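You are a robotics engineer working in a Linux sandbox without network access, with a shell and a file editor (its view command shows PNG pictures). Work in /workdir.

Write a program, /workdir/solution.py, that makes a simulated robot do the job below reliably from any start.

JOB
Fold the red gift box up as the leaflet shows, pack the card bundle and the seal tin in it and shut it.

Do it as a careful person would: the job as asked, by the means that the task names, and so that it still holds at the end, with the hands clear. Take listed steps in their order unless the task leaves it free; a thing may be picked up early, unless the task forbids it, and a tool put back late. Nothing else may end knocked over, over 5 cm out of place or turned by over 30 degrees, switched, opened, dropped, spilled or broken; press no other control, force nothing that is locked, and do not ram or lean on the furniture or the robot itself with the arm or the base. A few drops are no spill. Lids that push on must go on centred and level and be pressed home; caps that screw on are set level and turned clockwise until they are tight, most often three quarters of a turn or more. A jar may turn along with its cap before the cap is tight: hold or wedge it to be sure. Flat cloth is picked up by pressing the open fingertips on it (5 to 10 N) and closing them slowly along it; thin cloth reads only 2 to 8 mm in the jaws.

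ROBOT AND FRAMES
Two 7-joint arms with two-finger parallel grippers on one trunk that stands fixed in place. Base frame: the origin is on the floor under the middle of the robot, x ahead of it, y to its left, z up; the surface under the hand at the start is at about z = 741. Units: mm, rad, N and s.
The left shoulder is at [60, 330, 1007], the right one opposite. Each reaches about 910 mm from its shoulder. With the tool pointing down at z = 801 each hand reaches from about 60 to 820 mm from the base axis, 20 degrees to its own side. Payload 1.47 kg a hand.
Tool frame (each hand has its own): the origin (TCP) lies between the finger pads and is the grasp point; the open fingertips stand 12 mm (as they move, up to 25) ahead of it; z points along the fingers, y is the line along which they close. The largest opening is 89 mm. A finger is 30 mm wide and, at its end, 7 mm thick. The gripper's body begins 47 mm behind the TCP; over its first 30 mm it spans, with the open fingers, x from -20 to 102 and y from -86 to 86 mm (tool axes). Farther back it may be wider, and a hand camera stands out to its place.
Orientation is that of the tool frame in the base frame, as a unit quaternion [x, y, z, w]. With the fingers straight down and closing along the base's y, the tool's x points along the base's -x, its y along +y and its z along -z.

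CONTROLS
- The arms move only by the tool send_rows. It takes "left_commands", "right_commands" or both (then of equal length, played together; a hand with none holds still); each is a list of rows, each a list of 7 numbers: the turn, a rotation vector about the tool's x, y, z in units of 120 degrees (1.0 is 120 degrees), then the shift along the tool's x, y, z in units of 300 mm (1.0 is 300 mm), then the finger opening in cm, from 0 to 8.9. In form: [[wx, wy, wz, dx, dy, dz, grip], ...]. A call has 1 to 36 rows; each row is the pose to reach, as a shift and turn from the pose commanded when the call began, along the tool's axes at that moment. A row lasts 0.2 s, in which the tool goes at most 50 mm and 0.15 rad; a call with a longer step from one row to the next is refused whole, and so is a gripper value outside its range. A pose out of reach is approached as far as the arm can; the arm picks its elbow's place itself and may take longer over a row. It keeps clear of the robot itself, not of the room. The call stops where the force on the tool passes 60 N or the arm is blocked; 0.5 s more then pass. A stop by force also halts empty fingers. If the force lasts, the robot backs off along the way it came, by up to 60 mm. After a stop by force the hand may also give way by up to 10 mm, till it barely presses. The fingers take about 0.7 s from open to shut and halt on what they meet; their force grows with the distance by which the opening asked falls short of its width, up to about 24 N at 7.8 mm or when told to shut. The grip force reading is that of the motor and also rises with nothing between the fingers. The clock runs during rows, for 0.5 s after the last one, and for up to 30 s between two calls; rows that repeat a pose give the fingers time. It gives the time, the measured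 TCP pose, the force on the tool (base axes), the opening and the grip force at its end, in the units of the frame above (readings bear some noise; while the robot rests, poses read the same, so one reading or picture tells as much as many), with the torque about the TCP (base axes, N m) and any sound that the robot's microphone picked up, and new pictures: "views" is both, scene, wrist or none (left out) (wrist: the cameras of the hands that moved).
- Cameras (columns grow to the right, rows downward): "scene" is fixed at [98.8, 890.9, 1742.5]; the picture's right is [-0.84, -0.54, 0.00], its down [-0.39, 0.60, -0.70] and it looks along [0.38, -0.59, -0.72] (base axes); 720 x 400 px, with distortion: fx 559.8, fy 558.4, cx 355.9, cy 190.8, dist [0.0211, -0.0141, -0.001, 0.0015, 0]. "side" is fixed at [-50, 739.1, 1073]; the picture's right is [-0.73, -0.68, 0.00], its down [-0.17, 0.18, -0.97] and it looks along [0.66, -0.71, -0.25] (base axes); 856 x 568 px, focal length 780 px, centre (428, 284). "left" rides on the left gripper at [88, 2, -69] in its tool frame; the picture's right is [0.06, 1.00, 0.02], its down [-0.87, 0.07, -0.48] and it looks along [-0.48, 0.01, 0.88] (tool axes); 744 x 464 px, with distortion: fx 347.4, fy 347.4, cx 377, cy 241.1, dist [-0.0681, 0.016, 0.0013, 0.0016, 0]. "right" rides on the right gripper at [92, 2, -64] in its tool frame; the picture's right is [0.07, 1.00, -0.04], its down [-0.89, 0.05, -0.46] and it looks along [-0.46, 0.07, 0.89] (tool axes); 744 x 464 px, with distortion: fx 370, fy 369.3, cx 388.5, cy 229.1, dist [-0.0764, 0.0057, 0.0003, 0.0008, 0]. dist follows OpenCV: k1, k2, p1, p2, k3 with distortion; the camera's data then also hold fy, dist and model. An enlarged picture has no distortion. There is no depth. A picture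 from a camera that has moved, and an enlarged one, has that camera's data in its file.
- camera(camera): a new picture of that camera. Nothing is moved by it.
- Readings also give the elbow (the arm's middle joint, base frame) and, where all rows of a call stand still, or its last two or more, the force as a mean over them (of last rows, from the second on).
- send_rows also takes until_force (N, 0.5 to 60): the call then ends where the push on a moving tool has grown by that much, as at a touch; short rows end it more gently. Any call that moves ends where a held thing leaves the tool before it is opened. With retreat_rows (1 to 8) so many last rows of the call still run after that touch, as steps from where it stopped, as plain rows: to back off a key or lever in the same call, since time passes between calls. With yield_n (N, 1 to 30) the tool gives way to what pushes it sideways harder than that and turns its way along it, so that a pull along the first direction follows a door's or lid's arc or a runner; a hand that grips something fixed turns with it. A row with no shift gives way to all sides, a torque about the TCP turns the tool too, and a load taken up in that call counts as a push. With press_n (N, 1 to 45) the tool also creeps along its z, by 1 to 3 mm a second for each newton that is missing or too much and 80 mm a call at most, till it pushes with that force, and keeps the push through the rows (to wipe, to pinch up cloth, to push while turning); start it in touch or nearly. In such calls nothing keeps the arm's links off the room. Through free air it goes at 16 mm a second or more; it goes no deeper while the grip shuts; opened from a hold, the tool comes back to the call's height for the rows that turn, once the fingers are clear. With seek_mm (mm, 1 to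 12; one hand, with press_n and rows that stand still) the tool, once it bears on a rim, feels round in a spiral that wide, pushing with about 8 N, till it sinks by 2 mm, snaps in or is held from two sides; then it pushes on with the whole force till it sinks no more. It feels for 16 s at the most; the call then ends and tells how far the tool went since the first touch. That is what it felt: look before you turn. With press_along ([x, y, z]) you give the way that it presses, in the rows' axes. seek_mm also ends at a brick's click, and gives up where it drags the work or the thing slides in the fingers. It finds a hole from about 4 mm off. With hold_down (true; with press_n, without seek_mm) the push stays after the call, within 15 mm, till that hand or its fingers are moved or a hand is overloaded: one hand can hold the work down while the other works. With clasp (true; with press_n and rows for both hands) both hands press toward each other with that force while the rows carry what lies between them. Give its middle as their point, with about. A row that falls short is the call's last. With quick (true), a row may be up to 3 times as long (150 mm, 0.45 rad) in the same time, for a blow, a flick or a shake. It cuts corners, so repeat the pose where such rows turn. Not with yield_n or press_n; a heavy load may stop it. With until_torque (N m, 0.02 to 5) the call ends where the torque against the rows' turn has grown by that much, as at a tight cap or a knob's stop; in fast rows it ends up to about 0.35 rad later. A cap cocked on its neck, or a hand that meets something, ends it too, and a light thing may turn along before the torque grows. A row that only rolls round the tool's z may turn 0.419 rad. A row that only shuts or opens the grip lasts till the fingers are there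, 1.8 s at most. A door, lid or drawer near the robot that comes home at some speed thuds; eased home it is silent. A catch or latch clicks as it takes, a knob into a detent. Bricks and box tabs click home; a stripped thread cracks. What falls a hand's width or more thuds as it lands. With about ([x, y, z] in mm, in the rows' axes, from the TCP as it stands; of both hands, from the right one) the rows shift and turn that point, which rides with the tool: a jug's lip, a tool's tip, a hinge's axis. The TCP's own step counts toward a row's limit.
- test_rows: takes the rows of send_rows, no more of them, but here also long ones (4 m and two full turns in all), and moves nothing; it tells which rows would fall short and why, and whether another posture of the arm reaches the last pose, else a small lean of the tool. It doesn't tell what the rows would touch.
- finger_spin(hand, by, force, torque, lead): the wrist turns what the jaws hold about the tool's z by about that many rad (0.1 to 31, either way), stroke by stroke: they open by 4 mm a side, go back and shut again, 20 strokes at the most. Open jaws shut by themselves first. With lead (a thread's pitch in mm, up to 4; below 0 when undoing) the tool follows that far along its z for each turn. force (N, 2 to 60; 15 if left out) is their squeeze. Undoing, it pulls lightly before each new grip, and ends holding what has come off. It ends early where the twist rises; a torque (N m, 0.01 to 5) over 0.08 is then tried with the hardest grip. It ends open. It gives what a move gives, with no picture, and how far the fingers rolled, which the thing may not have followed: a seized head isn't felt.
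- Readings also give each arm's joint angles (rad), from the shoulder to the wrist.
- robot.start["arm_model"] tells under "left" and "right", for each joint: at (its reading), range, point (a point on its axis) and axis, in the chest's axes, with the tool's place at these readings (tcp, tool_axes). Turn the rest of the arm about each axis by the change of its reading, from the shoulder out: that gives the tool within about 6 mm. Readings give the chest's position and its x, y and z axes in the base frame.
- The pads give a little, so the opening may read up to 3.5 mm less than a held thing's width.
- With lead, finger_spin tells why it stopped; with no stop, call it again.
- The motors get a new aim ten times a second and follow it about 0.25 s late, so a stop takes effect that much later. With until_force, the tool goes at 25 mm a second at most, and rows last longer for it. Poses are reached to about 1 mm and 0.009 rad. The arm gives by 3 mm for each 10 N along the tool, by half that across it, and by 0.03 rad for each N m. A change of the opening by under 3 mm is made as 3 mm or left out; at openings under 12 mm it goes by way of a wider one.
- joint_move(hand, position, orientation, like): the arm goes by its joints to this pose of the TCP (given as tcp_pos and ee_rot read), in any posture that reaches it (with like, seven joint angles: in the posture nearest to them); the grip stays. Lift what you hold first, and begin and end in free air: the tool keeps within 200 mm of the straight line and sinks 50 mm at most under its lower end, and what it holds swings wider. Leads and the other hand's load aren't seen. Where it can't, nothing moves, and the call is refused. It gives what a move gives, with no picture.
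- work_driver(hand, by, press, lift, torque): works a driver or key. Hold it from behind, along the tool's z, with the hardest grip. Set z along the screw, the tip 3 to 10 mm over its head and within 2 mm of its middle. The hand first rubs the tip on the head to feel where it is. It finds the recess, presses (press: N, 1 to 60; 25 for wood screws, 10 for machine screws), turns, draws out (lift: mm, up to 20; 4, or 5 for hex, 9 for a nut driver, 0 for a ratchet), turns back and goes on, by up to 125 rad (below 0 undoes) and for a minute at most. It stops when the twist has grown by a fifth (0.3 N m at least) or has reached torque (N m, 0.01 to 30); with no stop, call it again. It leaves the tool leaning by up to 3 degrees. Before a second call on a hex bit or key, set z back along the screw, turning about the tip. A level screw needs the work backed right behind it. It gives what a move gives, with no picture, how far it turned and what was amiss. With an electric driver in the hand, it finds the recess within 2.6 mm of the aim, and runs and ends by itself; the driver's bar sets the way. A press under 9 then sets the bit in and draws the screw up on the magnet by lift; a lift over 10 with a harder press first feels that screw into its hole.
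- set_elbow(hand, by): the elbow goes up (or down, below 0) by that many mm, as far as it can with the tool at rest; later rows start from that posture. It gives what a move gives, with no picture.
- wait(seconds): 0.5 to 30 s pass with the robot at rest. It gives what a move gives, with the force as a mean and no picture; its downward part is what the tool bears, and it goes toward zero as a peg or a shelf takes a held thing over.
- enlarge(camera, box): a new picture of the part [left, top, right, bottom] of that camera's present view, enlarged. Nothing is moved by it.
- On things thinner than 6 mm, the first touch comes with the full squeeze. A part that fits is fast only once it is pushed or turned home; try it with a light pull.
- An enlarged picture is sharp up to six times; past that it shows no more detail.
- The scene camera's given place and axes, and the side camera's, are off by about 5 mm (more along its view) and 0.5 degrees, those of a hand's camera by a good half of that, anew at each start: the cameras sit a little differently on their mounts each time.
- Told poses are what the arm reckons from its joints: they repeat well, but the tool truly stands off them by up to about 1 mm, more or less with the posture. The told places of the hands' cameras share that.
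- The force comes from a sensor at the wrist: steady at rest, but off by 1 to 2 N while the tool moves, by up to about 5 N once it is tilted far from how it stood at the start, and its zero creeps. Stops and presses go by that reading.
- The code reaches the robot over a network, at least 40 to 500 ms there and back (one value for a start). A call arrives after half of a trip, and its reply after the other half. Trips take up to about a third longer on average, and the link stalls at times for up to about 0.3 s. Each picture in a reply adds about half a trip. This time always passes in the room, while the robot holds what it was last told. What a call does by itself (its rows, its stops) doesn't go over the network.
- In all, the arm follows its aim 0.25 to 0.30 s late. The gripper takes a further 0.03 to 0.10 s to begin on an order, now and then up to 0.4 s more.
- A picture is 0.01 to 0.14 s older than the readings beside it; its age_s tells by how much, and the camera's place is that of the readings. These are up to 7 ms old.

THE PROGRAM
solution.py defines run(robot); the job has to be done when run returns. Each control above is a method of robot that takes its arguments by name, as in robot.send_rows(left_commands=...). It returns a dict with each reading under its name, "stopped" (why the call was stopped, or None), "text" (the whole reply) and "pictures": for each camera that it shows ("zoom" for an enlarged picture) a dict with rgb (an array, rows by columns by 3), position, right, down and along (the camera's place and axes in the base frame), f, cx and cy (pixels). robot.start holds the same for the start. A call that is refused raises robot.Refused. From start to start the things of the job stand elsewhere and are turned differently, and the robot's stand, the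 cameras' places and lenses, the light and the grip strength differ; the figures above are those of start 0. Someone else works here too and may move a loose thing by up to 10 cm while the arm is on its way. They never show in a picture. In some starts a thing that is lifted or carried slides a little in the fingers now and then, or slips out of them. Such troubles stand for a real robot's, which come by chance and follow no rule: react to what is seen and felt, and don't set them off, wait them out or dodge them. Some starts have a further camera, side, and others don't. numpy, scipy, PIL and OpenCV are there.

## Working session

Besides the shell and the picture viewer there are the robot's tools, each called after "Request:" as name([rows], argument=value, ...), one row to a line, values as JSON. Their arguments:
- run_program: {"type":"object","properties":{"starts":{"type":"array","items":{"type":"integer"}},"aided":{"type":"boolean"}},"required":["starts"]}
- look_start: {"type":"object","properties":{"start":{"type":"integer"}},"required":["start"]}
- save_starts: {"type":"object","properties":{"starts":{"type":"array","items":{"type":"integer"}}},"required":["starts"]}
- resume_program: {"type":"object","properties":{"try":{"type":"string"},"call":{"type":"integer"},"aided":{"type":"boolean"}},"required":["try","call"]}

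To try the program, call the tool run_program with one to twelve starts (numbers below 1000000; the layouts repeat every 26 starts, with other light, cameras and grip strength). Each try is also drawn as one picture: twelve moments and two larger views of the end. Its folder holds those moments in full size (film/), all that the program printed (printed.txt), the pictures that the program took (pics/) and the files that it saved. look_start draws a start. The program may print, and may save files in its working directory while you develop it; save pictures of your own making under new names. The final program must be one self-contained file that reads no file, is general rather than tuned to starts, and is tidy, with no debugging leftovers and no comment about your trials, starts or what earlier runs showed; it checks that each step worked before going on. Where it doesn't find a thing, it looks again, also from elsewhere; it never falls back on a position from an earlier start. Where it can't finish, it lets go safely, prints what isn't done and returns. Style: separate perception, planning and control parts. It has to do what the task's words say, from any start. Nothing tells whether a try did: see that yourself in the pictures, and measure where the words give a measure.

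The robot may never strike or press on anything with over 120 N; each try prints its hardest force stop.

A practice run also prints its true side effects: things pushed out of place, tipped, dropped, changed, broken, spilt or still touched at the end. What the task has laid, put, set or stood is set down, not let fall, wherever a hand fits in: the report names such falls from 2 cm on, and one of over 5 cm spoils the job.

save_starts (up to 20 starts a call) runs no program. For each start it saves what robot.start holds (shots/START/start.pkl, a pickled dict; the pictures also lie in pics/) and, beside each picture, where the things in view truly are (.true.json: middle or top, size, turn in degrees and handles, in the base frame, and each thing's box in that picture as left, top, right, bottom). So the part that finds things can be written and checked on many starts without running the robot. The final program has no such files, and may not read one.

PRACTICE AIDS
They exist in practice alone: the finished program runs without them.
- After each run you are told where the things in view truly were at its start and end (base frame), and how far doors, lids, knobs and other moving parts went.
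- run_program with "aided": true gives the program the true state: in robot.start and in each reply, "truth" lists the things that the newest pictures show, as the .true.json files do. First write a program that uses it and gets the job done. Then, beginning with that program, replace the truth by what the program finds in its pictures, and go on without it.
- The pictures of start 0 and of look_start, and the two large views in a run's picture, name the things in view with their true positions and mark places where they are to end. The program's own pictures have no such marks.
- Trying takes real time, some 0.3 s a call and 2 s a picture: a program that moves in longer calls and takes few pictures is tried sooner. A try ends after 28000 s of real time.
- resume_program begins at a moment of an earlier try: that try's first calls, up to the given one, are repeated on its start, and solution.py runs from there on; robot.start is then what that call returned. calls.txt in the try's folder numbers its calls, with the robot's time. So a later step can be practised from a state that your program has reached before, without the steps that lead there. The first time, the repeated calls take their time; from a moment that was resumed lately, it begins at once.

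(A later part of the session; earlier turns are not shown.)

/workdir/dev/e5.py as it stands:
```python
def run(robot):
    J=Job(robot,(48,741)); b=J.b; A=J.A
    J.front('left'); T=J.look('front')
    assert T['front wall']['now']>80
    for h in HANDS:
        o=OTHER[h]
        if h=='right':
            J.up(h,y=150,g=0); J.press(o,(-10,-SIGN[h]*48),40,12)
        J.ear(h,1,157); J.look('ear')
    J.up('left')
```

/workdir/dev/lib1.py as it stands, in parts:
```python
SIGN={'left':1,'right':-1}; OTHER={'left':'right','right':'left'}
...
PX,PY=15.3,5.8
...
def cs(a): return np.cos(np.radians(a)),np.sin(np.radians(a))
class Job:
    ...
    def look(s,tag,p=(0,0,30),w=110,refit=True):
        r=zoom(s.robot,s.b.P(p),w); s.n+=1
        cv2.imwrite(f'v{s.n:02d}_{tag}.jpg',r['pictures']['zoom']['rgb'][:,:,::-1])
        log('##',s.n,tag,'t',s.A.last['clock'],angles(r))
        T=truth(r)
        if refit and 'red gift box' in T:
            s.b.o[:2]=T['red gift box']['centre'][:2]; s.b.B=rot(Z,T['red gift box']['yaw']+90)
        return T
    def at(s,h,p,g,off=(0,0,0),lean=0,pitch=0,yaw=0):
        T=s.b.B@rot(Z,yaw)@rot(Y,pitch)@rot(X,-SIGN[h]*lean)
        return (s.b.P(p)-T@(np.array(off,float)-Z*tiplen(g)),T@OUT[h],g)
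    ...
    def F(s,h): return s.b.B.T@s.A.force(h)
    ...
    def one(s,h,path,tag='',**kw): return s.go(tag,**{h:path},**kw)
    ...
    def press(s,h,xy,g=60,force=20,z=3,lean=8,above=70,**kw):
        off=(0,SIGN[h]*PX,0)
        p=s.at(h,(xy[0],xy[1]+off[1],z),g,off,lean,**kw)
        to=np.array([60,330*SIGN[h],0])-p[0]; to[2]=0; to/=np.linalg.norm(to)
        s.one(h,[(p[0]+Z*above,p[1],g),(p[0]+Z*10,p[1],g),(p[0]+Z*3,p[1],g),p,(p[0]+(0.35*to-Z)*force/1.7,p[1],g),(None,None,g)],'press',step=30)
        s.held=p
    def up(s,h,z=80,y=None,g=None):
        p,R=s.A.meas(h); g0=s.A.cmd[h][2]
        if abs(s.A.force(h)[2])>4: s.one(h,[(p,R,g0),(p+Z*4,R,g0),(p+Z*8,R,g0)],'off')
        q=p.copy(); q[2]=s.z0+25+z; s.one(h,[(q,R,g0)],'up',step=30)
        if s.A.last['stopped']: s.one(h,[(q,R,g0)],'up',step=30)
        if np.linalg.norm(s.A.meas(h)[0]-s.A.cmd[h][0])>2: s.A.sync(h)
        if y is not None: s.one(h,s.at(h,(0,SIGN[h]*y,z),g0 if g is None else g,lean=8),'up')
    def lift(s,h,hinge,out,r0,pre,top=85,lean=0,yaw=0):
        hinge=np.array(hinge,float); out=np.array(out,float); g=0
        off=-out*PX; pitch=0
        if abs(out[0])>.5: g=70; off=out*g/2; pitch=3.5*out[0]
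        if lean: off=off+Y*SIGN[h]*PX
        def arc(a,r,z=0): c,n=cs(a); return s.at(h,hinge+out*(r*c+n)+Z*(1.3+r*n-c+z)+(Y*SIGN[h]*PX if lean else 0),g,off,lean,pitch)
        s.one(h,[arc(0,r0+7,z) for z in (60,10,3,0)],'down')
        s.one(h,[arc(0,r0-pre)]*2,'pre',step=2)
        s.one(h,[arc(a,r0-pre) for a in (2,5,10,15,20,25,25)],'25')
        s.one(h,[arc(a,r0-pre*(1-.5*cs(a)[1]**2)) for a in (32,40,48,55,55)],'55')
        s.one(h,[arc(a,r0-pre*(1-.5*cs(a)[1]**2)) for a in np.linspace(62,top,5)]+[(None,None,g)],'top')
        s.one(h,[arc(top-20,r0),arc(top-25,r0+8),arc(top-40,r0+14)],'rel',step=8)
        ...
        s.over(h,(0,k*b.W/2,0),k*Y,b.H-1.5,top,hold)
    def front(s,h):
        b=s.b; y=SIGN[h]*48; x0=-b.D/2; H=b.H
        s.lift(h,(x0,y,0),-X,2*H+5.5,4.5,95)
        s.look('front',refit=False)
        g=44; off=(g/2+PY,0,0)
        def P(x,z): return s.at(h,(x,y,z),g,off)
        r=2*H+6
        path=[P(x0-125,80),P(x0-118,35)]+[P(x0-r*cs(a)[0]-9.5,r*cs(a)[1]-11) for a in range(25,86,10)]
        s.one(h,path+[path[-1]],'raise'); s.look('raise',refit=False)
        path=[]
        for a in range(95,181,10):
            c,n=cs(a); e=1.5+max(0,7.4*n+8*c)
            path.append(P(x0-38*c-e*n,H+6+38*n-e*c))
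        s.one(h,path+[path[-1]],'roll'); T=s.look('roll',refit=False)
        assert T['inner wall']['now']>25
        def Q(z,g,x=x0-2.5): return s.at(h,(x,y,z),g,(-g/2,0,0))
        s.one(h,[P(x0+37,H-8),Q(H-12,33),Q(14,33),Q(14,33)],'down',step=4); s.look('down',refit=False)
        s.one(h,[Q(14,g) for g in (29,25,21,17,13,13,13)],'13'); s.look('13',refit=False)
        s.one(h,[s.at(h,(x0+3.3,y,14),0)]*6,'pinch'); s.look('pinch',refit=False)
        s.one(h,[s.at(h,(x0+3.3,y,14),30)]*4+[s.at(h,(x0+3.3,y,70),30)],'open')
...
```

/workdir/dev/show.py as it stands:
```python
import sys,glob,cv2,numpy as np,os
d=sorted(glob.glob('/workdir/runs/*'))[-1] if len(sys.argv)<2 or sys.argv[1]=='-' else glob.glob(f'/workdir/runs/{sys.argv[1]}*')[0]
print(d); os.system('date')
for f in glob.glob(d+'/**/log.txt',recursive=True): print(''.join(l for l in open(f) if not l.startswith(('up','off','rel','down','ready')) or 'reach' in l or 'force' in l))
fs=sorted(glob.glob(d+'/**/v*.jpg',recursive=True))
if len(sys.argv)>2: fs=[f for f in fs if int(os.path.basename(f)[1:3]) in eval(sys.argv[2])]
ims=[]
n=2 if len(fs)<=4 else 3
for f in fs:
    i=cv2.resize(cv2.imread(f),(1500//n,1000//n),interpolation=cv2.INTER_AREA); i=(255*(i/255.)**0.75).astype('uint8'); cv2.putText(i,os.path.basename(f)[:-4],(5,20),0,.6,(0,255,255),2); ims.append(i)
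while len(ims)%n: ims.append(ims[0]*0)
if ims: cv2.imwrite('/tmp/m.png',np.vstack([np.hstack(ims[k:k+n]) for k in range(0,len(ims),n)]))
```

Request:
resume_program(try="011_start0", call=42, aided=true)

```text
start 0: the program crashed; ended at 155 s after 12 calls; force stops 0; side effects: gift box is still touched; gift box inner is still touched; picture: runs/013_start0/film.png
truly, at the start (base frame, mm): red gift box middle [456.0, 4.0, 743.0], turned -108.0 degrees; card bundle middle [396.0, 317.0, 749.0], turned -128.0 degrees; red gift box inside top [458.0, 4.0, 744.0], turned -108.0 degrees; seal tin middle [467.0, -189.0, 749.0], turned -96.0 degrees; red gift box right side middle [422.0, -102.0, 743.0], turned to 0.0 degrees (shut 90.0, open 0.0); red gift box right back ear middle [511.0, -131.0, 743.0], turned to 0.0 degrees (shut 90.0, open 0.0); red gift box right front ear middle [329.0, -72.0, 743.0], turned to -0.0 degrees (shut 90.0, open 0.0); red gift box right lid wing middle [602.0, -149.0, 743.0], turned to 0.0 degrees (shut 90.0, open 0.0); red gift box left front ear middle [397.0, 141.0, 743.0], turned to -0.0 degrees (shut 90.0, open 0.0); red gift box back wall middle [546.0, -25.0, 743.0], turned to -0.0 degrees (shut 90.0, open 0.0); red gift box left side middle [491.0, 111.0, 743.0], turned to 0.0 degrees (shut 90.0, open 0.0); red gift box front wall middle [367.0, 33.0, 743.0], turned to -0.0 degrees (shut 90.0, open 0.0); red gift box wall top middle [341.0, 42.0, 743.0], turned to -0.0 degrees (shut 90.0, open 0.0); red gift box lid middle [630.0, -52.0, 743.0], turned to 0.0 degrees (shut 90.0, open 0.0); red gift box left back ear middle [580.0, 82.0, 743.0], turned to 0.0 degrees (shut 90.0, open 0.0); red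 gift box inner wall middle [315.0, 50.0, 743.0], turned to 0.0 degrees (shut 90.0, open 0.0)
truly, at the end (base frame, mm): red gift box middle [462.0, 20.0, 743.0], turned -107.0 degrees; card bundle middle [396.0, 317.0, 749.0], turned -128.0 degrees; red gift box inside top [464.0, 20.0, 744.0], turned -107.0 degrees; seal tin middle [467.0, -189.0, 749.0], turned -96.0 degrees; red gift box right side middle [435.0, -69.0, 766.0], turned to 77.6 degrees (shut 90.0, open 0.0); red gift box inner wall middle [382.0, 44.0, 819.0], turned to 3.9 degrees (shut 90.0, open 0.0); red gift box left front ear middle [414.0, 100.0, 773.0], turned to 86.2 degrees (shut 90.0, open 0.0); red gift box wall top middle [384.0, 43.0, 793.0], turned to 4.5 degrees (shut 90.0, open 0.0); red gift box front wall middle [390.0, 42.0, 766.0], turned to 77.2 degrees (shut 90.0, open 0.0); red gift box right front ear middle [378.0, -20.0, 773.0], turned to 86.2 degrees (shut 90.0, open 0.0); red gift box right back ear middle [523.0, -100.0, 765.0], turned to -9.5 degrees (shut 90.0, open 0.0); red gift box left side middle [489.0, 109.0, 766.0], turned to 77.7 degrees (shut 90.0, open 0.0); red gift box back wall middle [552.0, -7.0, 743.0], turned to 0.0 degrees (shut 90.0, open 0.0); red gift box left back ear middle [579.0, 86.0, 765.0], turned to -7.3 degrees (shut 90.0, open 0.0); red gift box lid middle [637.0, -32.0, 743.0], turned to -0.0 degrees (shut 90.0, open 0.0); red gift box right lid wing middle [611.0, -130.0, 743.0], turned to 0.0 degrees (shut 90.0, open 0.0)
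truly, parts that move: red gift box right side turns from 90 (shut) to 0 (open) degrees: 0 at the start, 0 to 85.7 on the way, 77.6 at the end; red gift box right back ear turns from 90 (shut) to 0 (open) degrees: 0 at the start, -9.6 to 0 on the way, -9.5 at the end; red gift box right front ear turns from 90 (shut) to 0 (open) degrees: -0 at the start, -0 to 87.5 on the way, 86.2 at the end; red gift box right lid wing turns from 90 (shut) to 0 (open) degrees: 0 at the start, 0 to 0 on the way, 0 at the end; red gift box left front ear turns from 90 (shut) to 0 (open) degrees: -0 at the start, -0 to 87.5 on the way, 86.2 at the end; red gift box back wall turns from 90 (shut) to 0 (open) degrees: -0 at the start, -0 to -0 on the way, 0 at the end; red gift box left side turns from 90 (shut) to 0 (open) degrees: 0 at the start, 0 to 85.1 on the way, 77.7 at the end; red gift box front wall turns from 90 (shut) to 0 (open) degrees: -0 at the start, -0 to 81 on the way, 77.2 at the end
Traceback (most recent call last):
  File "solution.py", line 186, in run
    J.front('left'); T=J.look('front')
    ~~~~~~~^^^^^^^^
  File "solution.py", line 170, in front
    assert T['inner wall']['now']>25
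           ^^^^^^^^^^^^^^^^^^^^^^^^^
AssertionError
```

```bash
python3 /workdir/dev/show.py - "range(2,8)"
```

```text
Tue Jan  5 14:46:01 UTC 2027
/workdir/runs/013_start0
pre | l [-135.8   48.2    2.7] F[-6.4 -0.6  3.3] w71.5 | r [ 10.8 -48.4   4.5] F[-3.1 -1.5 26. ] w63.2
25 | l [-126.    48.6   42.1] F[-4.2 -0.1  0.1] w70.8 | r [ 11.1 -48.5   4.5] F[-2.9 -1.  25.6] w63.2
55 | l [-93.6  48.5  83.7] F[-4.4  1.   2.4] w71.2 | r [ 11.1 -48.5   4.5] F[-2.3 -2.1 25.8] w63.2
top | l [-27.3  48.2 105.4] F[-3.2  1.3  5.8] w71.5 | r [ 11.4 -48.4   4.4] F[-2.  -2.1 26. ] w62.5
## 1 front t 148.1 box [460.0, 20.0, 743.0] -106.0 0 bw=0 fw=39 iw=1 lbe=-7 lfe=78 llw=0 ls=80 l=-0 rbe=-10 rfe=77 rlw=0 rs=80 wt=1
raise | l [-116.5   47.8   89.9] F[-0.7 -0.2 -0.3] w44.0 | r [ 11.2 -48.3   4.5] F[-2.1 -2.1 25.4] w63.2
## 2 raise t 151.8 box [460.0, 20.0, 743.0] -106.0 0 bw=0 fw=79 iw=5 lbe=-7 lfe=87 llw=0 ls=78 l=-0 rbe=-10 rfe=87 rlw=0 rs=78 wt=5
roll | l [-59.7  47.9  58.8] F[-0.6 -0.2  0.4] w44.5 | r [ 12.4 -48.1   4.4] F[-1.4 -0.3 24.7] w63.2
## 3 roll t 154.6 box [462.0, 20.0, 743.0] -107.0 0 bw=0 fw=77 iw=4 lbe=-7 lfe=86 ls=78 l=-0 rbe=-10 rfe=86 rlw=0 rs=78 wt=4
```

View /tmp/m.png

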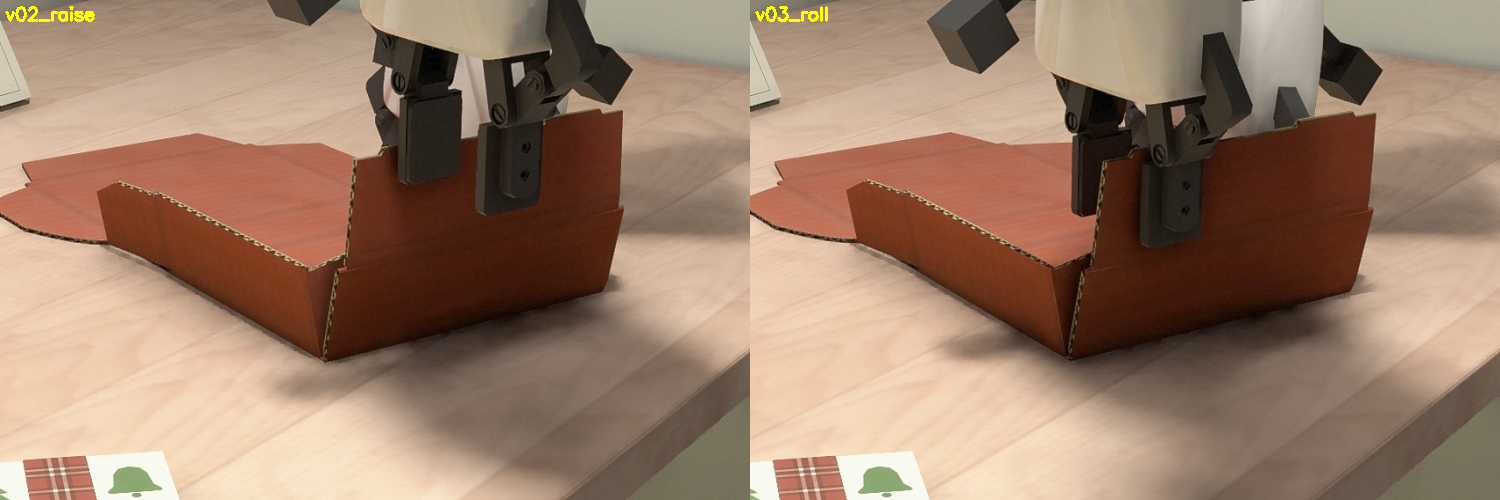

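```bash
cd /workdir/dev; python3 - <<'E'
s=open('lib1.py').read()
s=s.replace('''        g=44; off=(g/2+PY,0,0)
''','''        s.up(OTHER[h],20); s.press(OTHER[h],(x0+H+85,-y),40,20,above=20); s.look('held')
        g=44; off=(g/2+PY,0,0)
''')
open('lib1.py','w').write(s)
E
cat lib0.py lib1.py e5.py > ../solution.py
```

```text
(no output)
```

Request:
resume_program(try="011_start0", call=42, aided=true)

```text
start 0: the program crashed; ended at 161 s after 17 calls; force stops 0; side effects: gift box is still touched; gift box back is still touched; picture: runs/014_start0/film.png
truly, at the start (base frame, mm): red gift box middle [456.0, 4.0, 743.0], turned -108.0 degrees; card bundle middle [396.0, 317.0, 749.0], turned -128.0 degrees; red gift box inside top [458.0, 4.0, 744.0], turned -108.0 degrees; seal tin middle [467.0, -189.0, 749.0], turned -96.0 degrees; red gift box right side middle [422.0, -102.0, 743.0], turned to 0.0 degrees (shut 90.0, open 0.0); red gift box right back ear middle [511.0, -131.0, 743.0], turned to 0.0 degrees (shut 90.0, open 0.0); red gift box right front ear middle [329.0, -72.0, 743.0], turned to -0.0 degrees (shut 90.0, open 0.0); red gift box right lid wing middle [602.0, -149.0, 743.0], turned to 0.0 degrees (shut 90.0, open 0.0); red gift box left front ear middle [397.0, 141.0, 743.0], turned to -0.0 degrees (shut 90.0, open 0.0); red gift box back wall middle [546.0, -25.0, 743.0], turned to -0.0 degrees (shut 90.0, open 0.0); red gift box left side middle [491.0, 111.0, 743.0], turned to 0.0 degrees (shut 90.0, open 0.0); red gift box front wall middle [367.0, 33.0, 743.0], turned to -0.0 degrees (shut 90.0, open 0.0); red gift box wall top middle [341.0, 42.0, 743.0], turned to -0.0 degrees (shut 90.0, open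 0.0); red gift box lid middle [630.0, -52.0, 743.0], turned to 0.0 degrees (shut 90.0, open 0.0); red gift box left back ear middle [580.0, 82.0, 743.0], turned to 0.0 degrees (shut 90.0, open 0.0); red gift box inner wall middle [315.0, 50.0, 743.0], turned to 0.0 degrees (shut 90.0, open 0.0)
truly, at the end (base frame, mm): red gift box middle [459.0, 19.0, 743.0], turned -106.0 degrees; card bundle middle [396.0, 317.0, 749.0], turned -128.0 degrees; seal tin middle [467.0, -189.0, 749.0], turned -96.0 degrees; red gift box right back ear middle [523.0, -97.0, 766.0], turned to -9.5 degrees (shut 90.0, open 0.0); red gift box left front ear middle [405.0, 96.0, 769.0], turned to 77.8 degrees (shut 90.0, open 0.0); red gift box back wall middle [549.0, -7.0, 743.0], turned to 0.0 degrees (shut 90.0, open 0.0); red gift box right side middle [434.0, -68.0, 767.0], turned to 85.7 degrees (shut 90.0, open 0.0); red gift box left side middle [484.0, 105.0, 767.0], turned to 85.1 degrees (shut 90.0, open 0.0); red gift box front wall middle [369.0, 44.0, 744.0], turned to 4.2 degrees (shut 90.0, open 0.0); red gift box wall top middle [342.0, 52.0, 746.0], turned to -0.8 degrees (shut 90.0, open 0.0); red gift box right front ear middle [372.0, -18.0, 769.0], turned to 76.8 degrees (shut 90.0, open 0.0); red gift box inner wall middle [317.0, 59.0, 748.0], turned to -0.5 degrees (shut 90.0, open 0.0); red gift box lid middle [635.0, -31.0, 743.0], turned to 0.0 degrees (shut 90.0, open 0.0); red gift box right lid wing middle [610.0, -129.0, 743.0], turned to 0.0 degrees (shut 90.0, open 0.0); red gift box left back ear middle [574.0, 83.0, 766.0], turned to -7.3 degrees (shut 90.0, open 0.0); red gift box left lid wing middle [665.0, 65.0, 743.0], turned to 0.0 degrees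 (shut 90.0, open 0.0)
truly, parts that move: red gift box right side turns from 90 (shut) to 0 (open) degrees: 0 at the start, 0 to 85.7 on the way, 85.7 at the end; red gift box right back ear turns from 90 (shut) to 0 (open) degrees: 0 at the start, -9.6 to 0 on the way, -9.5 at the end; red gift box right front ear turns from 90 (shut) to 0 (open) degrees: -0 at the start, -0 to 76.9 on the way, 76.8 at the end; red gift box right lid wing turns from 90 (shut) to 0 (open) degrees: 0 at the start, 0 to 0 on the way, 0 at the end; red gift box left front ear turns from 90 (shut) to 0 (open) degrees: -0 at the start, -0 to 77.9 on the way, 77.8 at the end; red gift box back wall turns from 90 (shut) to 0 (open) degrees: -0 at the start, -0 to -0 on the way, 0 at the end; red gift box left side turns from 90 (shut) to 0 (open) degrees: 0 at the start, 0 to 85.1 on the way, 85.1 at the end; red gift box front wall turns from 90 (shut) to 0 (open) degrees: -0 at the start, -0 to 13.4 on the way, 4.2 at the end
STOP stopped in row 1 (right hand): the held thing left the tool; the commanded pose is now the measured one
Traceback (most recent call last):
  File "solution.py", line 187, in run
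    J.front('left'); T=J.look('front')
    ~~~~~~~^^^^^^^^
  File "solution.py", line 171, in front
    assert T['inner wall']['now']>25
           ^^^^^^^^^^^^^^^^^^^^^^^^^
AssertionError
```

```bash
python3 /workdir/dev/show.py - "range(4,10)"
```

```text
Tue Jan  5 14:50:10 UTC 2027
/workdir/runs/014_start0
pre | l [-135.8   47.8    2.8] F[-6.5 -0.7  3.8] w72.0 | r [ 10.8 -48.4   4.5] F[-3.2 -1.6 26. ] w63.2
25 | l [-125.8   48.5   41.9] F[-4.  -0.1  0. ] w70.8 | r [ 11.2 -48.4   4.5] F[-2.8 -1.  25.7] w63.2
55 | l [-92.1  48.5  83.7] F[-0.6  0.2  0. ] w70.0 | r [ 11.2 -48.3   4.5] F[-2.5 -2.3 26. ] w63.2
top | l [-26.9  47.7 102.5] F[ 0.   0.  -0.2] w70.0 | r [ 11.2 -48.3   4.5] F[-2.6 -2.2 25.8] w63.2
## 1 front t 148.1 box [461.0, 21.0, 743.0] -106.0 0 bw=0 fw=4 iw=-0 lbe=-7 lfe=78 llw=0 ls=85 l=-0 rbe=-10 rfe=77 rlw=0 rs=86 wt=-1
press | l [-101.8   47.9   97.3] F[ 0.3 -0.2  0. ] w70.0 | r [ 62.8 -47.9   4.6] F[-1.9 -1.3 18.4] w41.2
## 2 held t 154.7 box [459.0, 19.0, 743.0] -106.0 0 bw=0 fw=4 iw=-0 lbe=-7 lfe=78 llw=0 ls=85 l=0 rbe=-10 rfe=77 rlw=0 rs=86 wt=-1
raise | l [-116.1   48.4   90. ] F[-0.  -0.2 -0.1] w44.0 | r [ 62.2 -45.9   4.6] F[-1.9 -1.2 18.2] w41.2
## 3 raise t 158.1 box [459.0, 19.0, 743.0] -106.0 0 bw=0 fw=4 iw=-0 lbe=-7 lfe=78 llw=0 ls=85 l=0 rbe=-10 rfe=77 rlw=0 rs=86 wt=-1
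roll | l [-59.8  47.1  58.9] F[-0.2  0.3  0.1] w44.0 | r [ 62.3 -45.9   4.6] F[-2.2 -1.  18. ] w41.2
## 4 roll t 161.0 box [459.0, 19.0, 743.0] -106.0 0 bw=0 fw=4 iw=-0 lbe=-7 lfe=78 llw=0 ls=85 l=0 rbe=-10 rfe=77 rlw=0 rs=86 wt=-1
```

View /tmp/m.png

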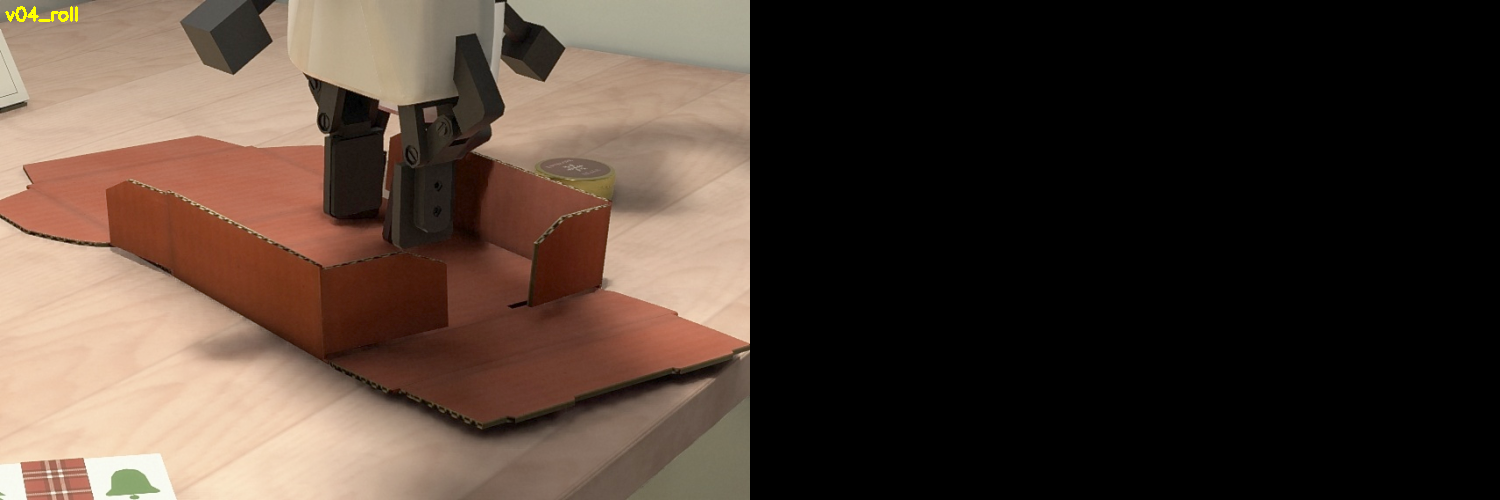

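```bash
cd /workdir/dev; python3 - <<'E'
s=open('lib1.py').read()
a=s.index("    def lift("); b=s.index("    def front(")
s=s[:a]+'''    def edger(s,h,out):
        if abs(out[0])>.5: return dict(g=70,off=out*35,pitch=3.5*out[0])
        return dict(g=0,off=-out*PX)
    def lift(s,h,hinge,out,r0,push,top=42):
        hinge=np.array(hinge,float); out=np.array(out,float); kw=s.edger(h,out)
        def arc(a,r,z=0): c,n=cs(a); return s.at(h,hinge+out*(r*c+n)+Z*(1.1+r*n-c+z),**kw)
        for attempt in range(3):
            pre=push/1.6
            s.one(h,[arc(0,r0+7,z) for z in (60,10,3,0)],'down')
            s.one(h,[arc(0,r0-pre)]*2,'pre',step=2)
            a0=0
            for a in (4,20,top):
                s.one(h,[arc(t,r0-pre) for t in np.linspace(a0,a,5)]+[(None,None,kw['g'])],f'a{a}')
                c,n=cs(a); f=s.F(h)@(out*c+Z*n); a0=a
                if f<2: break
                pre+=np.clip((push-f)/1.8,-2,3)
            s.one(h,[arc(a*.6,r0-pre*.7),arc(a*.4,r0),arc(a*.4,r0+8)],'rel',step=6)
            if f>2: return
        assert False
    def pushup(s,h,hinge,out,r0,top=90,depth=8):
        hinge=np.array(hinge,float); out=np.array(out,float); kw=s.edger(h,out)
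        def edge(a,e): c,n=cs(a); return s.at(h,hinge+out*(r0*c+1.5*n+e)+Z*max(1,1.5+r0*n-depth),**kw)
        return [edge(0,8)]+[edge(a,-1.5*cs(a)[0]) for a in np.linspace(0,top,10)]
    def over(s,h,hinge,out,r0,top,hold,lean=8):
        hinge=np.array(hinge,float); out=np.array(out,float); kw=s.edger(h,out)
        def face(a,r): c,n=cs(a); return s.at(h,hinge+out*(r*c+1.5*n)+Z*(1.5+r*n-1.5*c),**kw)
        s.one(h,s.pushup(h,hinge,out,r0,80)+[face(a,r0-10) for a in np.linspace(90,top,8)]+[(None,None,kw['g'])]*2,'over',step=10)
        s.A.last=s.robot.wait(seconds=hold)
        s.look('over',hinge+Z*20,refit=False)
        s.one(h,[face(a,r0-10) for a in np.linspace(top,70,8)]+[face(70,r0+25)],'rel')
    def side(s,h,top=150,hold=8):
        b=s.b; k=SIGN[h]
        s.lift(h,(0,k*b.W/2,0),k*Y,b.H-1.5,12)
        s.over(h,(0,k*b.W/2,0),k*Y,b.H-1.5,top,hold)
'''+s[b:]
s=s.replace('''        s.lift(h,(x0,y,0),-X,2*H+5.5,4.5,95)
''','''        s.lift(h,(x0,y,0),-X,2*H+5.5,7,35)
        s.look('front',refit=False)
        path=s.pushup(h,(x0,y,0),-X,2*H+5.5,95,12)
        s.one(h,path+path[-1:],'pushup',step=12); s.one(h,path[:1:-1],'rel',step=25)
''')
open('lib1.py','w').write(s)
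E
cat lib0.py lib1.py e5.py > ../solution.py
```

```text
(no output)
```

Request:
resume_program(try="011_start0", call=42, aided=true)

```text
start 0: the program crashed; ended at 170 s after 20 calls; force stops 0; side effects: gift box is still touched; gift box back is still touched; picture: runs/015_start0/film.png
truly, at the start (base frame, mm): red gift box middle [456.0, 4.0, 743.0], turned -108.0 degrees; card bundle middle [396.0, 317.0, 749.0], turned -128.0 degrees; red gift box inside top [458.0, 4.0, 744.0], turned -108.0 degrees; seal tin middle [467.0, -189.0, 749.0], turned -96.0 degrees; red gift box right side middle [422.0, -102.0, 743.0], turned to 0.0 degrees (shut 90.0, open 0.0); red gift box right back ear middle [511.0, -131.0, 743.0], turned to 0.0 degrees (shut 90.0, open 0.0); red gift box right front ear middle [329.0, -72.0, 743.0], turned to -0.0 degrees (shut 90.0, open 0.0); red gift box right lid wing middle [602.0, -149.0, 743.0], turned to 0.0 degrees (shut 90.0, open 0.0); red gift box left front ear middle [397.0, 141.0, 743.0], turned to -0.0 degrees (shut 90.0, open 0.0); red gift box back wall middle [546.0, -25.0, 743.0], turned to -0.0 degrees (shut 90.0, open 0.0); red gift box left side middle [491.0, 111.0, 743.0], turned to 0.0 degrees (shut 90.0, open 0.0); red gift box front wall middle [367.0, 33.0, 743.0], turned to -0.0 degrees (shut 90.0, open 0.0); red gift box wall top middle [341.0, 42.0, 743.0], turned to -0.0 degrees (shut 90.0, open 0.0); red gift box lid middle [630.0, -52.0, 743.0], turned to 0.0 degrees (shut 90.0, open 0.0); red gift box left back ear middle [580.0, 82.0, 743.0], turned to 0.0 degrees (shut 90.0, open 0.0); red gift box inner wall middle [315.0, 50.0, 743.0], turned to 0.0 degrees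 (shut 90.0, open 0.0)
truly, at the end (base frame, mm): red gift box middle [465.0, 19.0, 743.0], turned -107.0 degrees; card bundle middle [396.0, 317.0, 749.0], turned -128.0 degrees; red gift box inside top [467.0, 18.0, 744.0], turned -107.0 degrees; seal tin middle [467.0, -189.0, 749.0], turned -96.0 degrees; red gift box right back ear middle [526.0, -101.0, 765.0], turned to -9.5 degrees (shut 90.0, open 0.0); red gift box back wall middle [555.0, -8.0, 743.0], turned to 0.0 degrees (shut 90.0, open 0.0); red gift box right side middle [438.0, -70.0, 766.0], turned to 79.9 degrees (shut 90.0, open 0.0); red gift box left front ear middle [411.0, 97.0, 769.0], turned to 75.4 degrees (shut 90.0, open 0.0); red gift box left side middle [491.0, 105.0, 767.0], turned to 85.1 degrees (shut 90.0, open 0.0); red gift box front wall middle [375.0, 45.0, 747.0], turned to 10.9 degrees (shut 90.0, open 0.0); red gift box wall top middle [350.0, 53.0, 753.0], turned to 18.7 degrees (shut 90.0, open 0.0); red gift box inner wall middle [328.0, 59.0, 767.0], turned to 0.7 degrees (shut 90.0, open 0.0); red gift box right front ear middle [376.0, -20.0, 771.0], turned to 76.7 degrees (shut 90.0, open 0.0); red gift box lid middle [640.0, -34.0, 743.0], turned to 0.0 degrees (shut 90.0, open 0.0); red gift box right lid wing middle [614.0, -131.0, 743.0], turned to 0.0 degrees (shut 90.0, open 0.0); red gift box left back ear middle [581.0, 81.0, 766.0], turned to -7.3 degrees (shut 90.0, open 0.0)
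truly, parts that move: red gift box right side turns from 90 (shut) to 0 (open) degrees: 0 at the start, 0 to 85.7 on the way, 79.9 at the end; red gift box right back ear turns from 90 (shut) to 0 (open) degrees: 0 at the start, -9.6 to 0 on the way, -9.5 at the end; red gift box right front ear turns from 90 (shut) to 0 (open) degrees: -0 at the start, -0 to 83.4 on the way, 76.7 at the end; red gift box right lid wing turns from 90 (shut) to 0 (open) degrees: 0 at the start, 0 to 0 on the way, 0 at the end; red gift box left front ear turns from 90 (shut) to 0 (open) degrees: -0 at the start, -0 to 83.5 on the way, 75.4 at the end; red gift box back wall turns from 90 (shut) to 0 (open) degrees: -0 at the start, -0.2 to -0 on the way, 0 at the end; red gift box left side turns from 90 (shut) to 0 (open) degrees: 0 at the start, 0 to 91.9 on the way, 85.1 at the end; red gift box front wall turns from 90 (shut) to 0 (open) degrees: -0 at the start, -0 to 64 on the way, 10.9 at the end
STOP stopped in row 1 (right hand): the held thing left the tool; the commanded pose is now the measured one
Traceback (most recent call last):
  File "solution.py", line 199, in run
    J.front('left'); T=J.look('front')
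    ~~~~~~~^^^^^^^^
  File "solution.py", line 183, in front
    assert T['inner wall']['now']>25
           ^^^^^^^^^^^^^^^^^^^^^^^^^
AssertionError
```

```bash
python3 /workdir/dev/show.py - "range(5,11)"
```

```text
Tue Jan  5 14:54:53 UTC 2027
/workdir/runs/015_start0
pre | l [-135.7   47.9    2.6] F[-7.3 -0.9  4.6] w72.0 | r [ 10.7 -48.5   4.5] F[-3.2 -1.5 26. ] w63.2
a4 | l [-135.1   48.6    6.7] F[-4.5 -0.  -0.3] w71.2 | r [ 11.2 -48.4   4.5] F[-2.7 -1.2 25.8] w63.2
a20 | l [-128.8   49.    33.2] F[-5.6  1.1  0.4] w71.2 | r [ 11.3 -48.4   4.5] F[-2.3 -1.8 25.8] w63.2
a35 | l [-116.5   49.1   55.9] F[-5.6  1.2  1.4] w71.5 | r [ 11.4 -48.4   4.5] F[-2.  -1.9 25.7] w63.2
## 1 front t 147.7 box [461.0, 20.0, 743.0] -106.0 0 bw=0 fw=3 iw=1 lbe=-7 lfe=78 llw=0 ls=85 l=-0 rbe=-10 rfe=77 rlw=0 rs=86 wt=0
pushup | l [-27.8  47.9  94.1] F[-1.6  0.3  2.9] w70.8 | r [ 11.5 -48.3   4.4] F[-1.6 -1.5 25.5] w63.2
## 2 front t 155.7 box [461.0, 20.0, 743.0] -106.0 0 bw=0 fw=-0 iw=6 lbe=-7 lfe=76 llw=0 ls=92 l=-0 rbe=-10 rfe=77 rlw=0 rs=80 wt=30
press | l [-123.1   39.8   28.6] F[ 0.3 -0.   0.1] w68.5 | r [ 61.4 -48.5   4.5] F[-2.  -1.3 17.6] w41.2
## 3 held t 163.3 box [465.0, 19.0, 743.0] -107.0 0 bw=0 fw=11 iw=1 lbe=-7 lfe=75 ls=85 l=0 rbe=-10 rfe=77 rlw=0 rs=80 wt=19
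raise | l [-111.9   39.9  111.2] F[-0.1 -0.  -0.1] w44.5 | r [ 55.8 -47.2   4.5] F[-2.4 -1.5 18. ] w41.5
## 4 raise t 166.7 box [465.0, 19.0, 743.0] -107.0 0 bw=0 fw=11 iw=1 lbe=-7 lfe=75 ls=85 l=0 rbe=-10 rfe=77 rlw=0 rs=80 wt=19
roll | l [-53.1  38.9  84. ] F[-0.1  0.2  0. ] w44.5 | r [ 55.8 -47.2   4.5] F[-2.3 -1.3 17.8] w41.5
## 5 roll t 169.6 box [465.0, 19.0, 743.0] -107.0 0 bw=0 fw=11 iw=1 lbe=-7 lfe=75 ls=85 l=0 rbe=-10 rfe=77 rlw=0 rs=80 wt=19
```

View /tmp/m.png

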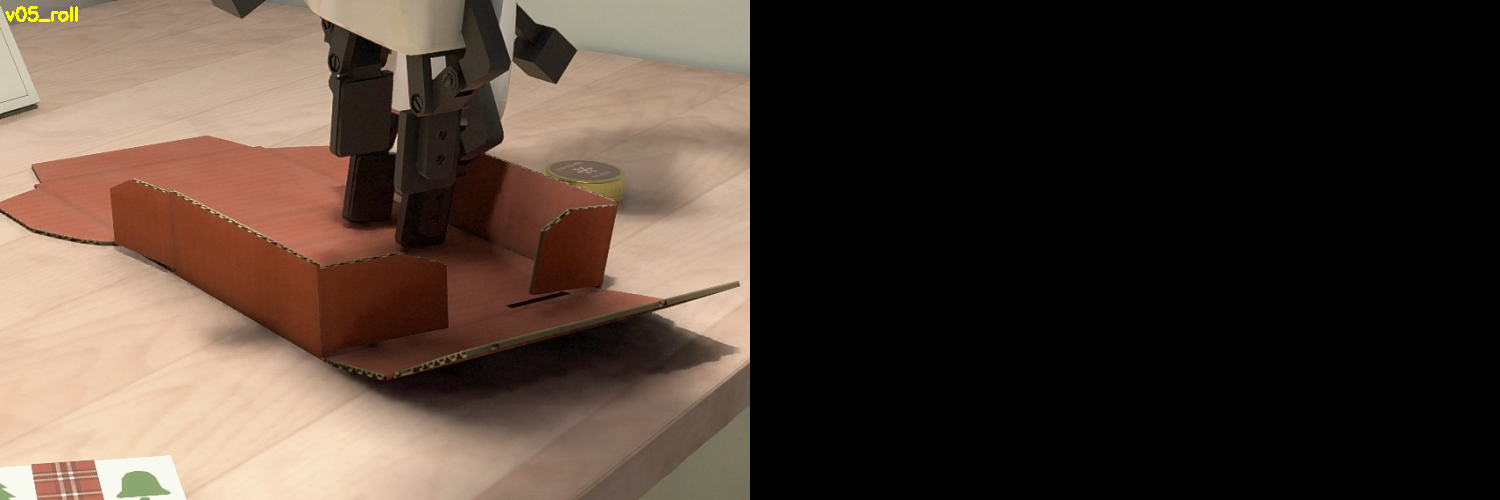

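```bash
cd /workdir/dev; python3 - <<'E'
s=open('lib1.py').read()
a=s.index("        s.lift(h,(x0,y,0),-X"); b=s.index("        s.up(OTHER[h],20)")
s=s[:a]+'''        s.swing(h,x0,-1,b.W/2-6.4,2*H-12,7,92); T=s.look('swung',refit=False)
        assert T['front wall']['now']>25
'''+s[b:]
s=s.replace("    def front(",'''    def swing(s,h,x0,e,y,r,push,top):
        k=SIGN[h]; off=(-e*PY,-k*PX,0); pre=push/1.6
        def arc(a,dy,z=0): c,n=cs(a); return s.at(h,(x0+e*(r*c+n),k*(y+dy),1.1+r*n-c+z),0,off)
        s.one(h,[arc(0,8,z) for z in (70,10,3,0)],'down')
        s.one(h,[arc(0,-pre)]*2,'pre',step=2); a0=0
        for a in (3,20,50,top):
            s.one(h,[arc(t,-pre) for t in np.linspace(a0,a,8)]+[(None,None,0)],f'a{a}')
            f=s.F(h)[1]*k; a0=a
            pre+=np.clip((push-f)/1.8,-2,3)
        s.one(h,[arc(t,-pre) for t in np.linspace(top,top*.55,6)]+[arc(top*.55,10)],'rel')
    def front(''')
s=s.replace("path=[P(x0-125,80),P(x0-118,35)]","path=[s.at(h,(x0-150,y*2.2,60),g),P(x0-118,35)]")
open('lib1.py','w').write(s)
E
cat lib0.py lib1.py e5.py > ../solution.py
```

```text
(no output)
```

Request:
resume_program(try="011_start0", call=42, aided=true)

```text
start 0: the program crashed; ended at 164 s after 18 calls; force stops 0; side effects: gift box is still touched; gift box inner is still touched; gift box back is still touched; picture: runs/016_start0/film.png
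truly, at the start (base frame, mm): red gift box middle [456.0, 4.0, 743.0], turned -108.0 degrees; card bundle middle [396.0, 317.0, 749.0], turned -128.0 degrees; red gift box inside top [458.0, 4.0, 744.0], turned -108.0 degrees; seal tin middle [467.0, -189.0, 749.0], turned -96.0 degrees; red gift box right side middle [422.0, -102.0, 743.0], turned to 0.0 degrees (shut 90.0, open 0.0); red gift box right back ear middle [511.0, -131.0, 743.0], turned to 0.0 degrees (shut 90.0, open 0.0); red gift box right front ear middle [329.0, -72.0, 743.0], turned to -0.0 degrees (shut 90.0, open 0.0); red gift box right lid wing middle [602.0, -149.0, 743.0], turned to 0.0 degrees (shut 90.0, open 0.0); red gift box left front ear middle [397.0, 141.0, 743.0], turned to -0.0 degrees (shut 90.0, open 0.0); red gift box back wall middle [546.0, -25.0, 743.0], turned to -0.0 degrees (shut 90.0, open 0.0); red gift box left side middle [491.0, 111.0, 743.0], turned to 0.0 degrees (shut 90.0, open 0.0); red gift box front wall middle [367.0, 33.0, 743.0], turned to -0.0 degrees (shut 90.0, open 0.0); red gift box wall top middle [341.0, 42.0, 743.0], turned to -0.0 degrees (shut 90.0, open 0.0); red gift box lid middle [630.0, -52.0, 743.0], turned to 0.0 degrees (shut 90.0, open 0.0); red gift box left back ear middle [580.0, 82.0, 743.0], turned to 0.0 degrees (shut 90.0, open 0.0); red gift box inner wall middle [315.0, 50.0, 743.0], turned to 0.0 degrees (shut 90.0, open 0.0)
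truly, at the end (base frame, mm): red gift box middle [458.0, 18.0, 743.0], turned -105.0 degrees; card bundle middle [396.0, 317.0, 749.0], turned -128.0 degrees; red gift box inside top [460.0, 17.0, 744.0], turned -105.0 degrees; seal tin middle [467.0, -189.0, 749.0], turned -96.0 degrees; red gift box right back ear middle [523.0, -99.0, 765.0], turned to -9.5 degrees (shut 90.0, open 0.0); red gift box left front ear middle [418.0, 93.0, 771.0], turned to 107.1 degrees (shut 90.0, open 0.0); red gift box inner wall middle [419.0, 28.0, 801.0], turned to 13.5 degrees (shut 90.0, open 0.0); red gift box wall top middle [395.0, 34.0, 792.0], turned to 55.1 degrees (shut 90.0, open 0.0); red gift box back wall middle [549.0, -6.0, 743.0], turned to 0.0 degrees (shut 90.0, open 0.0); red gift box right side middle [434.0, -71.0, 766.0], turned to 80.5 degrees (shut 90.0, open 0.0); red gift box front wall middle [391.0, 35.0, 767.0], turned to 92.7 degrees (shut 90.0, open 0.0); red gift box left side middle [481.0, 107.0, 766.0], turned to 80.3 degrees (shut 90.0, open 0.0); red gift box right front ear middle [386.0, -28.0, 771.0], turned to 106.9 degrees (shut 90.0, open 0.0); red gift box lid middle [634.0, -29.0, 743.0], turned to 0.0 degrees (shut 90.0, open 0.0); red gift box right lid wing middle [611.0, -128.0, 743.0], turned to 0.0 degrees (shut 90.0, open 0.0); red gift box left back ear middle [572.0, 86.0, 766.0], turned to -7.3 degrees (shut 90.0, open 0.0)
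truly, parts that move: red gift box right side turns from 90 (shut) to 0 (open) degrees: 0 at the start, 0 to 85.7 on the way, 80.5 at the end; red gift box right back ear turns from 90 (shut) to 0 (open) degrees: 0 at the start, -9.6 to 0 on the way, -9.5 at the end; red gift box right front ear turns from 90 (shut) to 0 (open) degrees: -0 at the start, -0 to 106.9 on the way, 106.9 at the end; red gift box right lid wing turns from 90 (shut) to 0 (open) degrees: 0 at the start, 0 to 0 on the way, 0 at the end; red gift box left front ear turns from 90 (shut) to 0 (open) degrees: -0 at the start, -0 to 107.1 on the way, 107.1 at the end; red gift box back wall turns from 90 (shut) to 0 (open) degrees: -0 at the start, -0 to -0 on the way, 0 at the end; red gift box left side turns from 90 (shut) to 0 (open) degrees: 0 at the start, 0 to 85.1 on the way, 80.3 at the end; red gift box front wall turns from 90 (shut) to 0 (open) degrees: -0 at the start, -0 to 92.7 on the way, 92.7 at the end
STOP stopped in row 1 (right hand): the held thing left the tool; the commanded pose is now the measured one
Traceback (most recent call last):
  File "solution.py", line 206, in run
    J.front('left'); T=J.look('front')
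    ~~~~~~~^^^^^^^^
  File "solution.py", line 190, in front
    assert T['inner wall']['now']>25
           ^^^^^^^^^^^^^^^^^^^^^^^^^
AssertionError
```

```bash
python3 /workdir/dev/show.py - "range(3,9)"
```

```text
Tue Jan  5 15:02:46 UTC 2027
/workdir/runs/016_start0
pre | l [-159.6   95.4    0.8] F[-0.9  9.   4.3] w0.0 | r [ 10.6 -48.7   4.5] F[-3.1 -2.2 26. ] w63.2
a3 | l [-160.1   94.6    2.5] F[ 1.   5.  -0.7] w0.0 | r [ 10.6 -48.8   4.4] F[-3.1 -2.6 26.2] w63.2
a20 | l [-157.1   93.6   26.4] F[-1.6  4.3 -1.4] w0.0 | r [ 10.5 -49.1   4.4] F[-2.9 -2.9 26.2] w63.2
a50 | l [-133.6   93.5   63.3] F[-4.8  8.1  1.6] w0.0 | r [ 10.7 -49.5   4.3] F[-2.8 -4.7 27.3] w63.5
a92 | l [-74.   94.3  86.2] F[-1.9  8.7  5.1] w0.0 | r [ 10.9 -49.6   4.3] F[-2.9 -4.9 27.1] w63.5
## 1 swung t 151.8 box [459.0, 20.0, 743.0] -105.0 0 bw=0 fw=39 iw=1 lbe=-7 lfe=78 llw=0 ls=80 l=-0 rbe=-10 rfe=77 rlw=0 rs=80 wt=1
press | l [-129.4  106.9   64.7] F[ 0.2 -0.2  0. ] w0.0 | r [ 62.7 -47.9   4.7] F[-1.8 -1.4 17.8] w41.2
## 2 held t 157.1 box [457.0, 18.0, 743.0] -105.0 0 bw=0 fw=39 iw=1 lbe=-7 lfe=78 llw=0 ls=80 l=0 rbe=-10 rfe=77 rlw=0 rs=80 wt=1
raise | l [-116.3   48.1   89.5] F[-0.6 -0.4  0. ] w44.0 | r [ 62.9 -45.5   4.7] F[-2.  -1.5 17.9] w41.5
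## 3 raise t 160.5 box [458.0, 18.0, 743.0] -105.0 0 bw=0 fw=80 iw=4 lbe=-7 lfe=87 llw=0 ls=78 l=0 rbe=-10 rfe=87 rlw=0 rs=78 wt=5
roll | l [-56.2  47.6  62.9] F[0.5 0.1 6.1] w44.8 | r [ 63.  -45.4   4.7] F[-1.7 -1.3 17.7] w41.5
## 4 roll t 163.4 box [458.0, 18.0, 743.0] -105.0 0 bw=0 fw=93 iw=14 lbe=-7 lfe=107 llw=0 ls=80 l=0 rbe=-10 rfe=107 rlw=0 rs=80 wt=55
```

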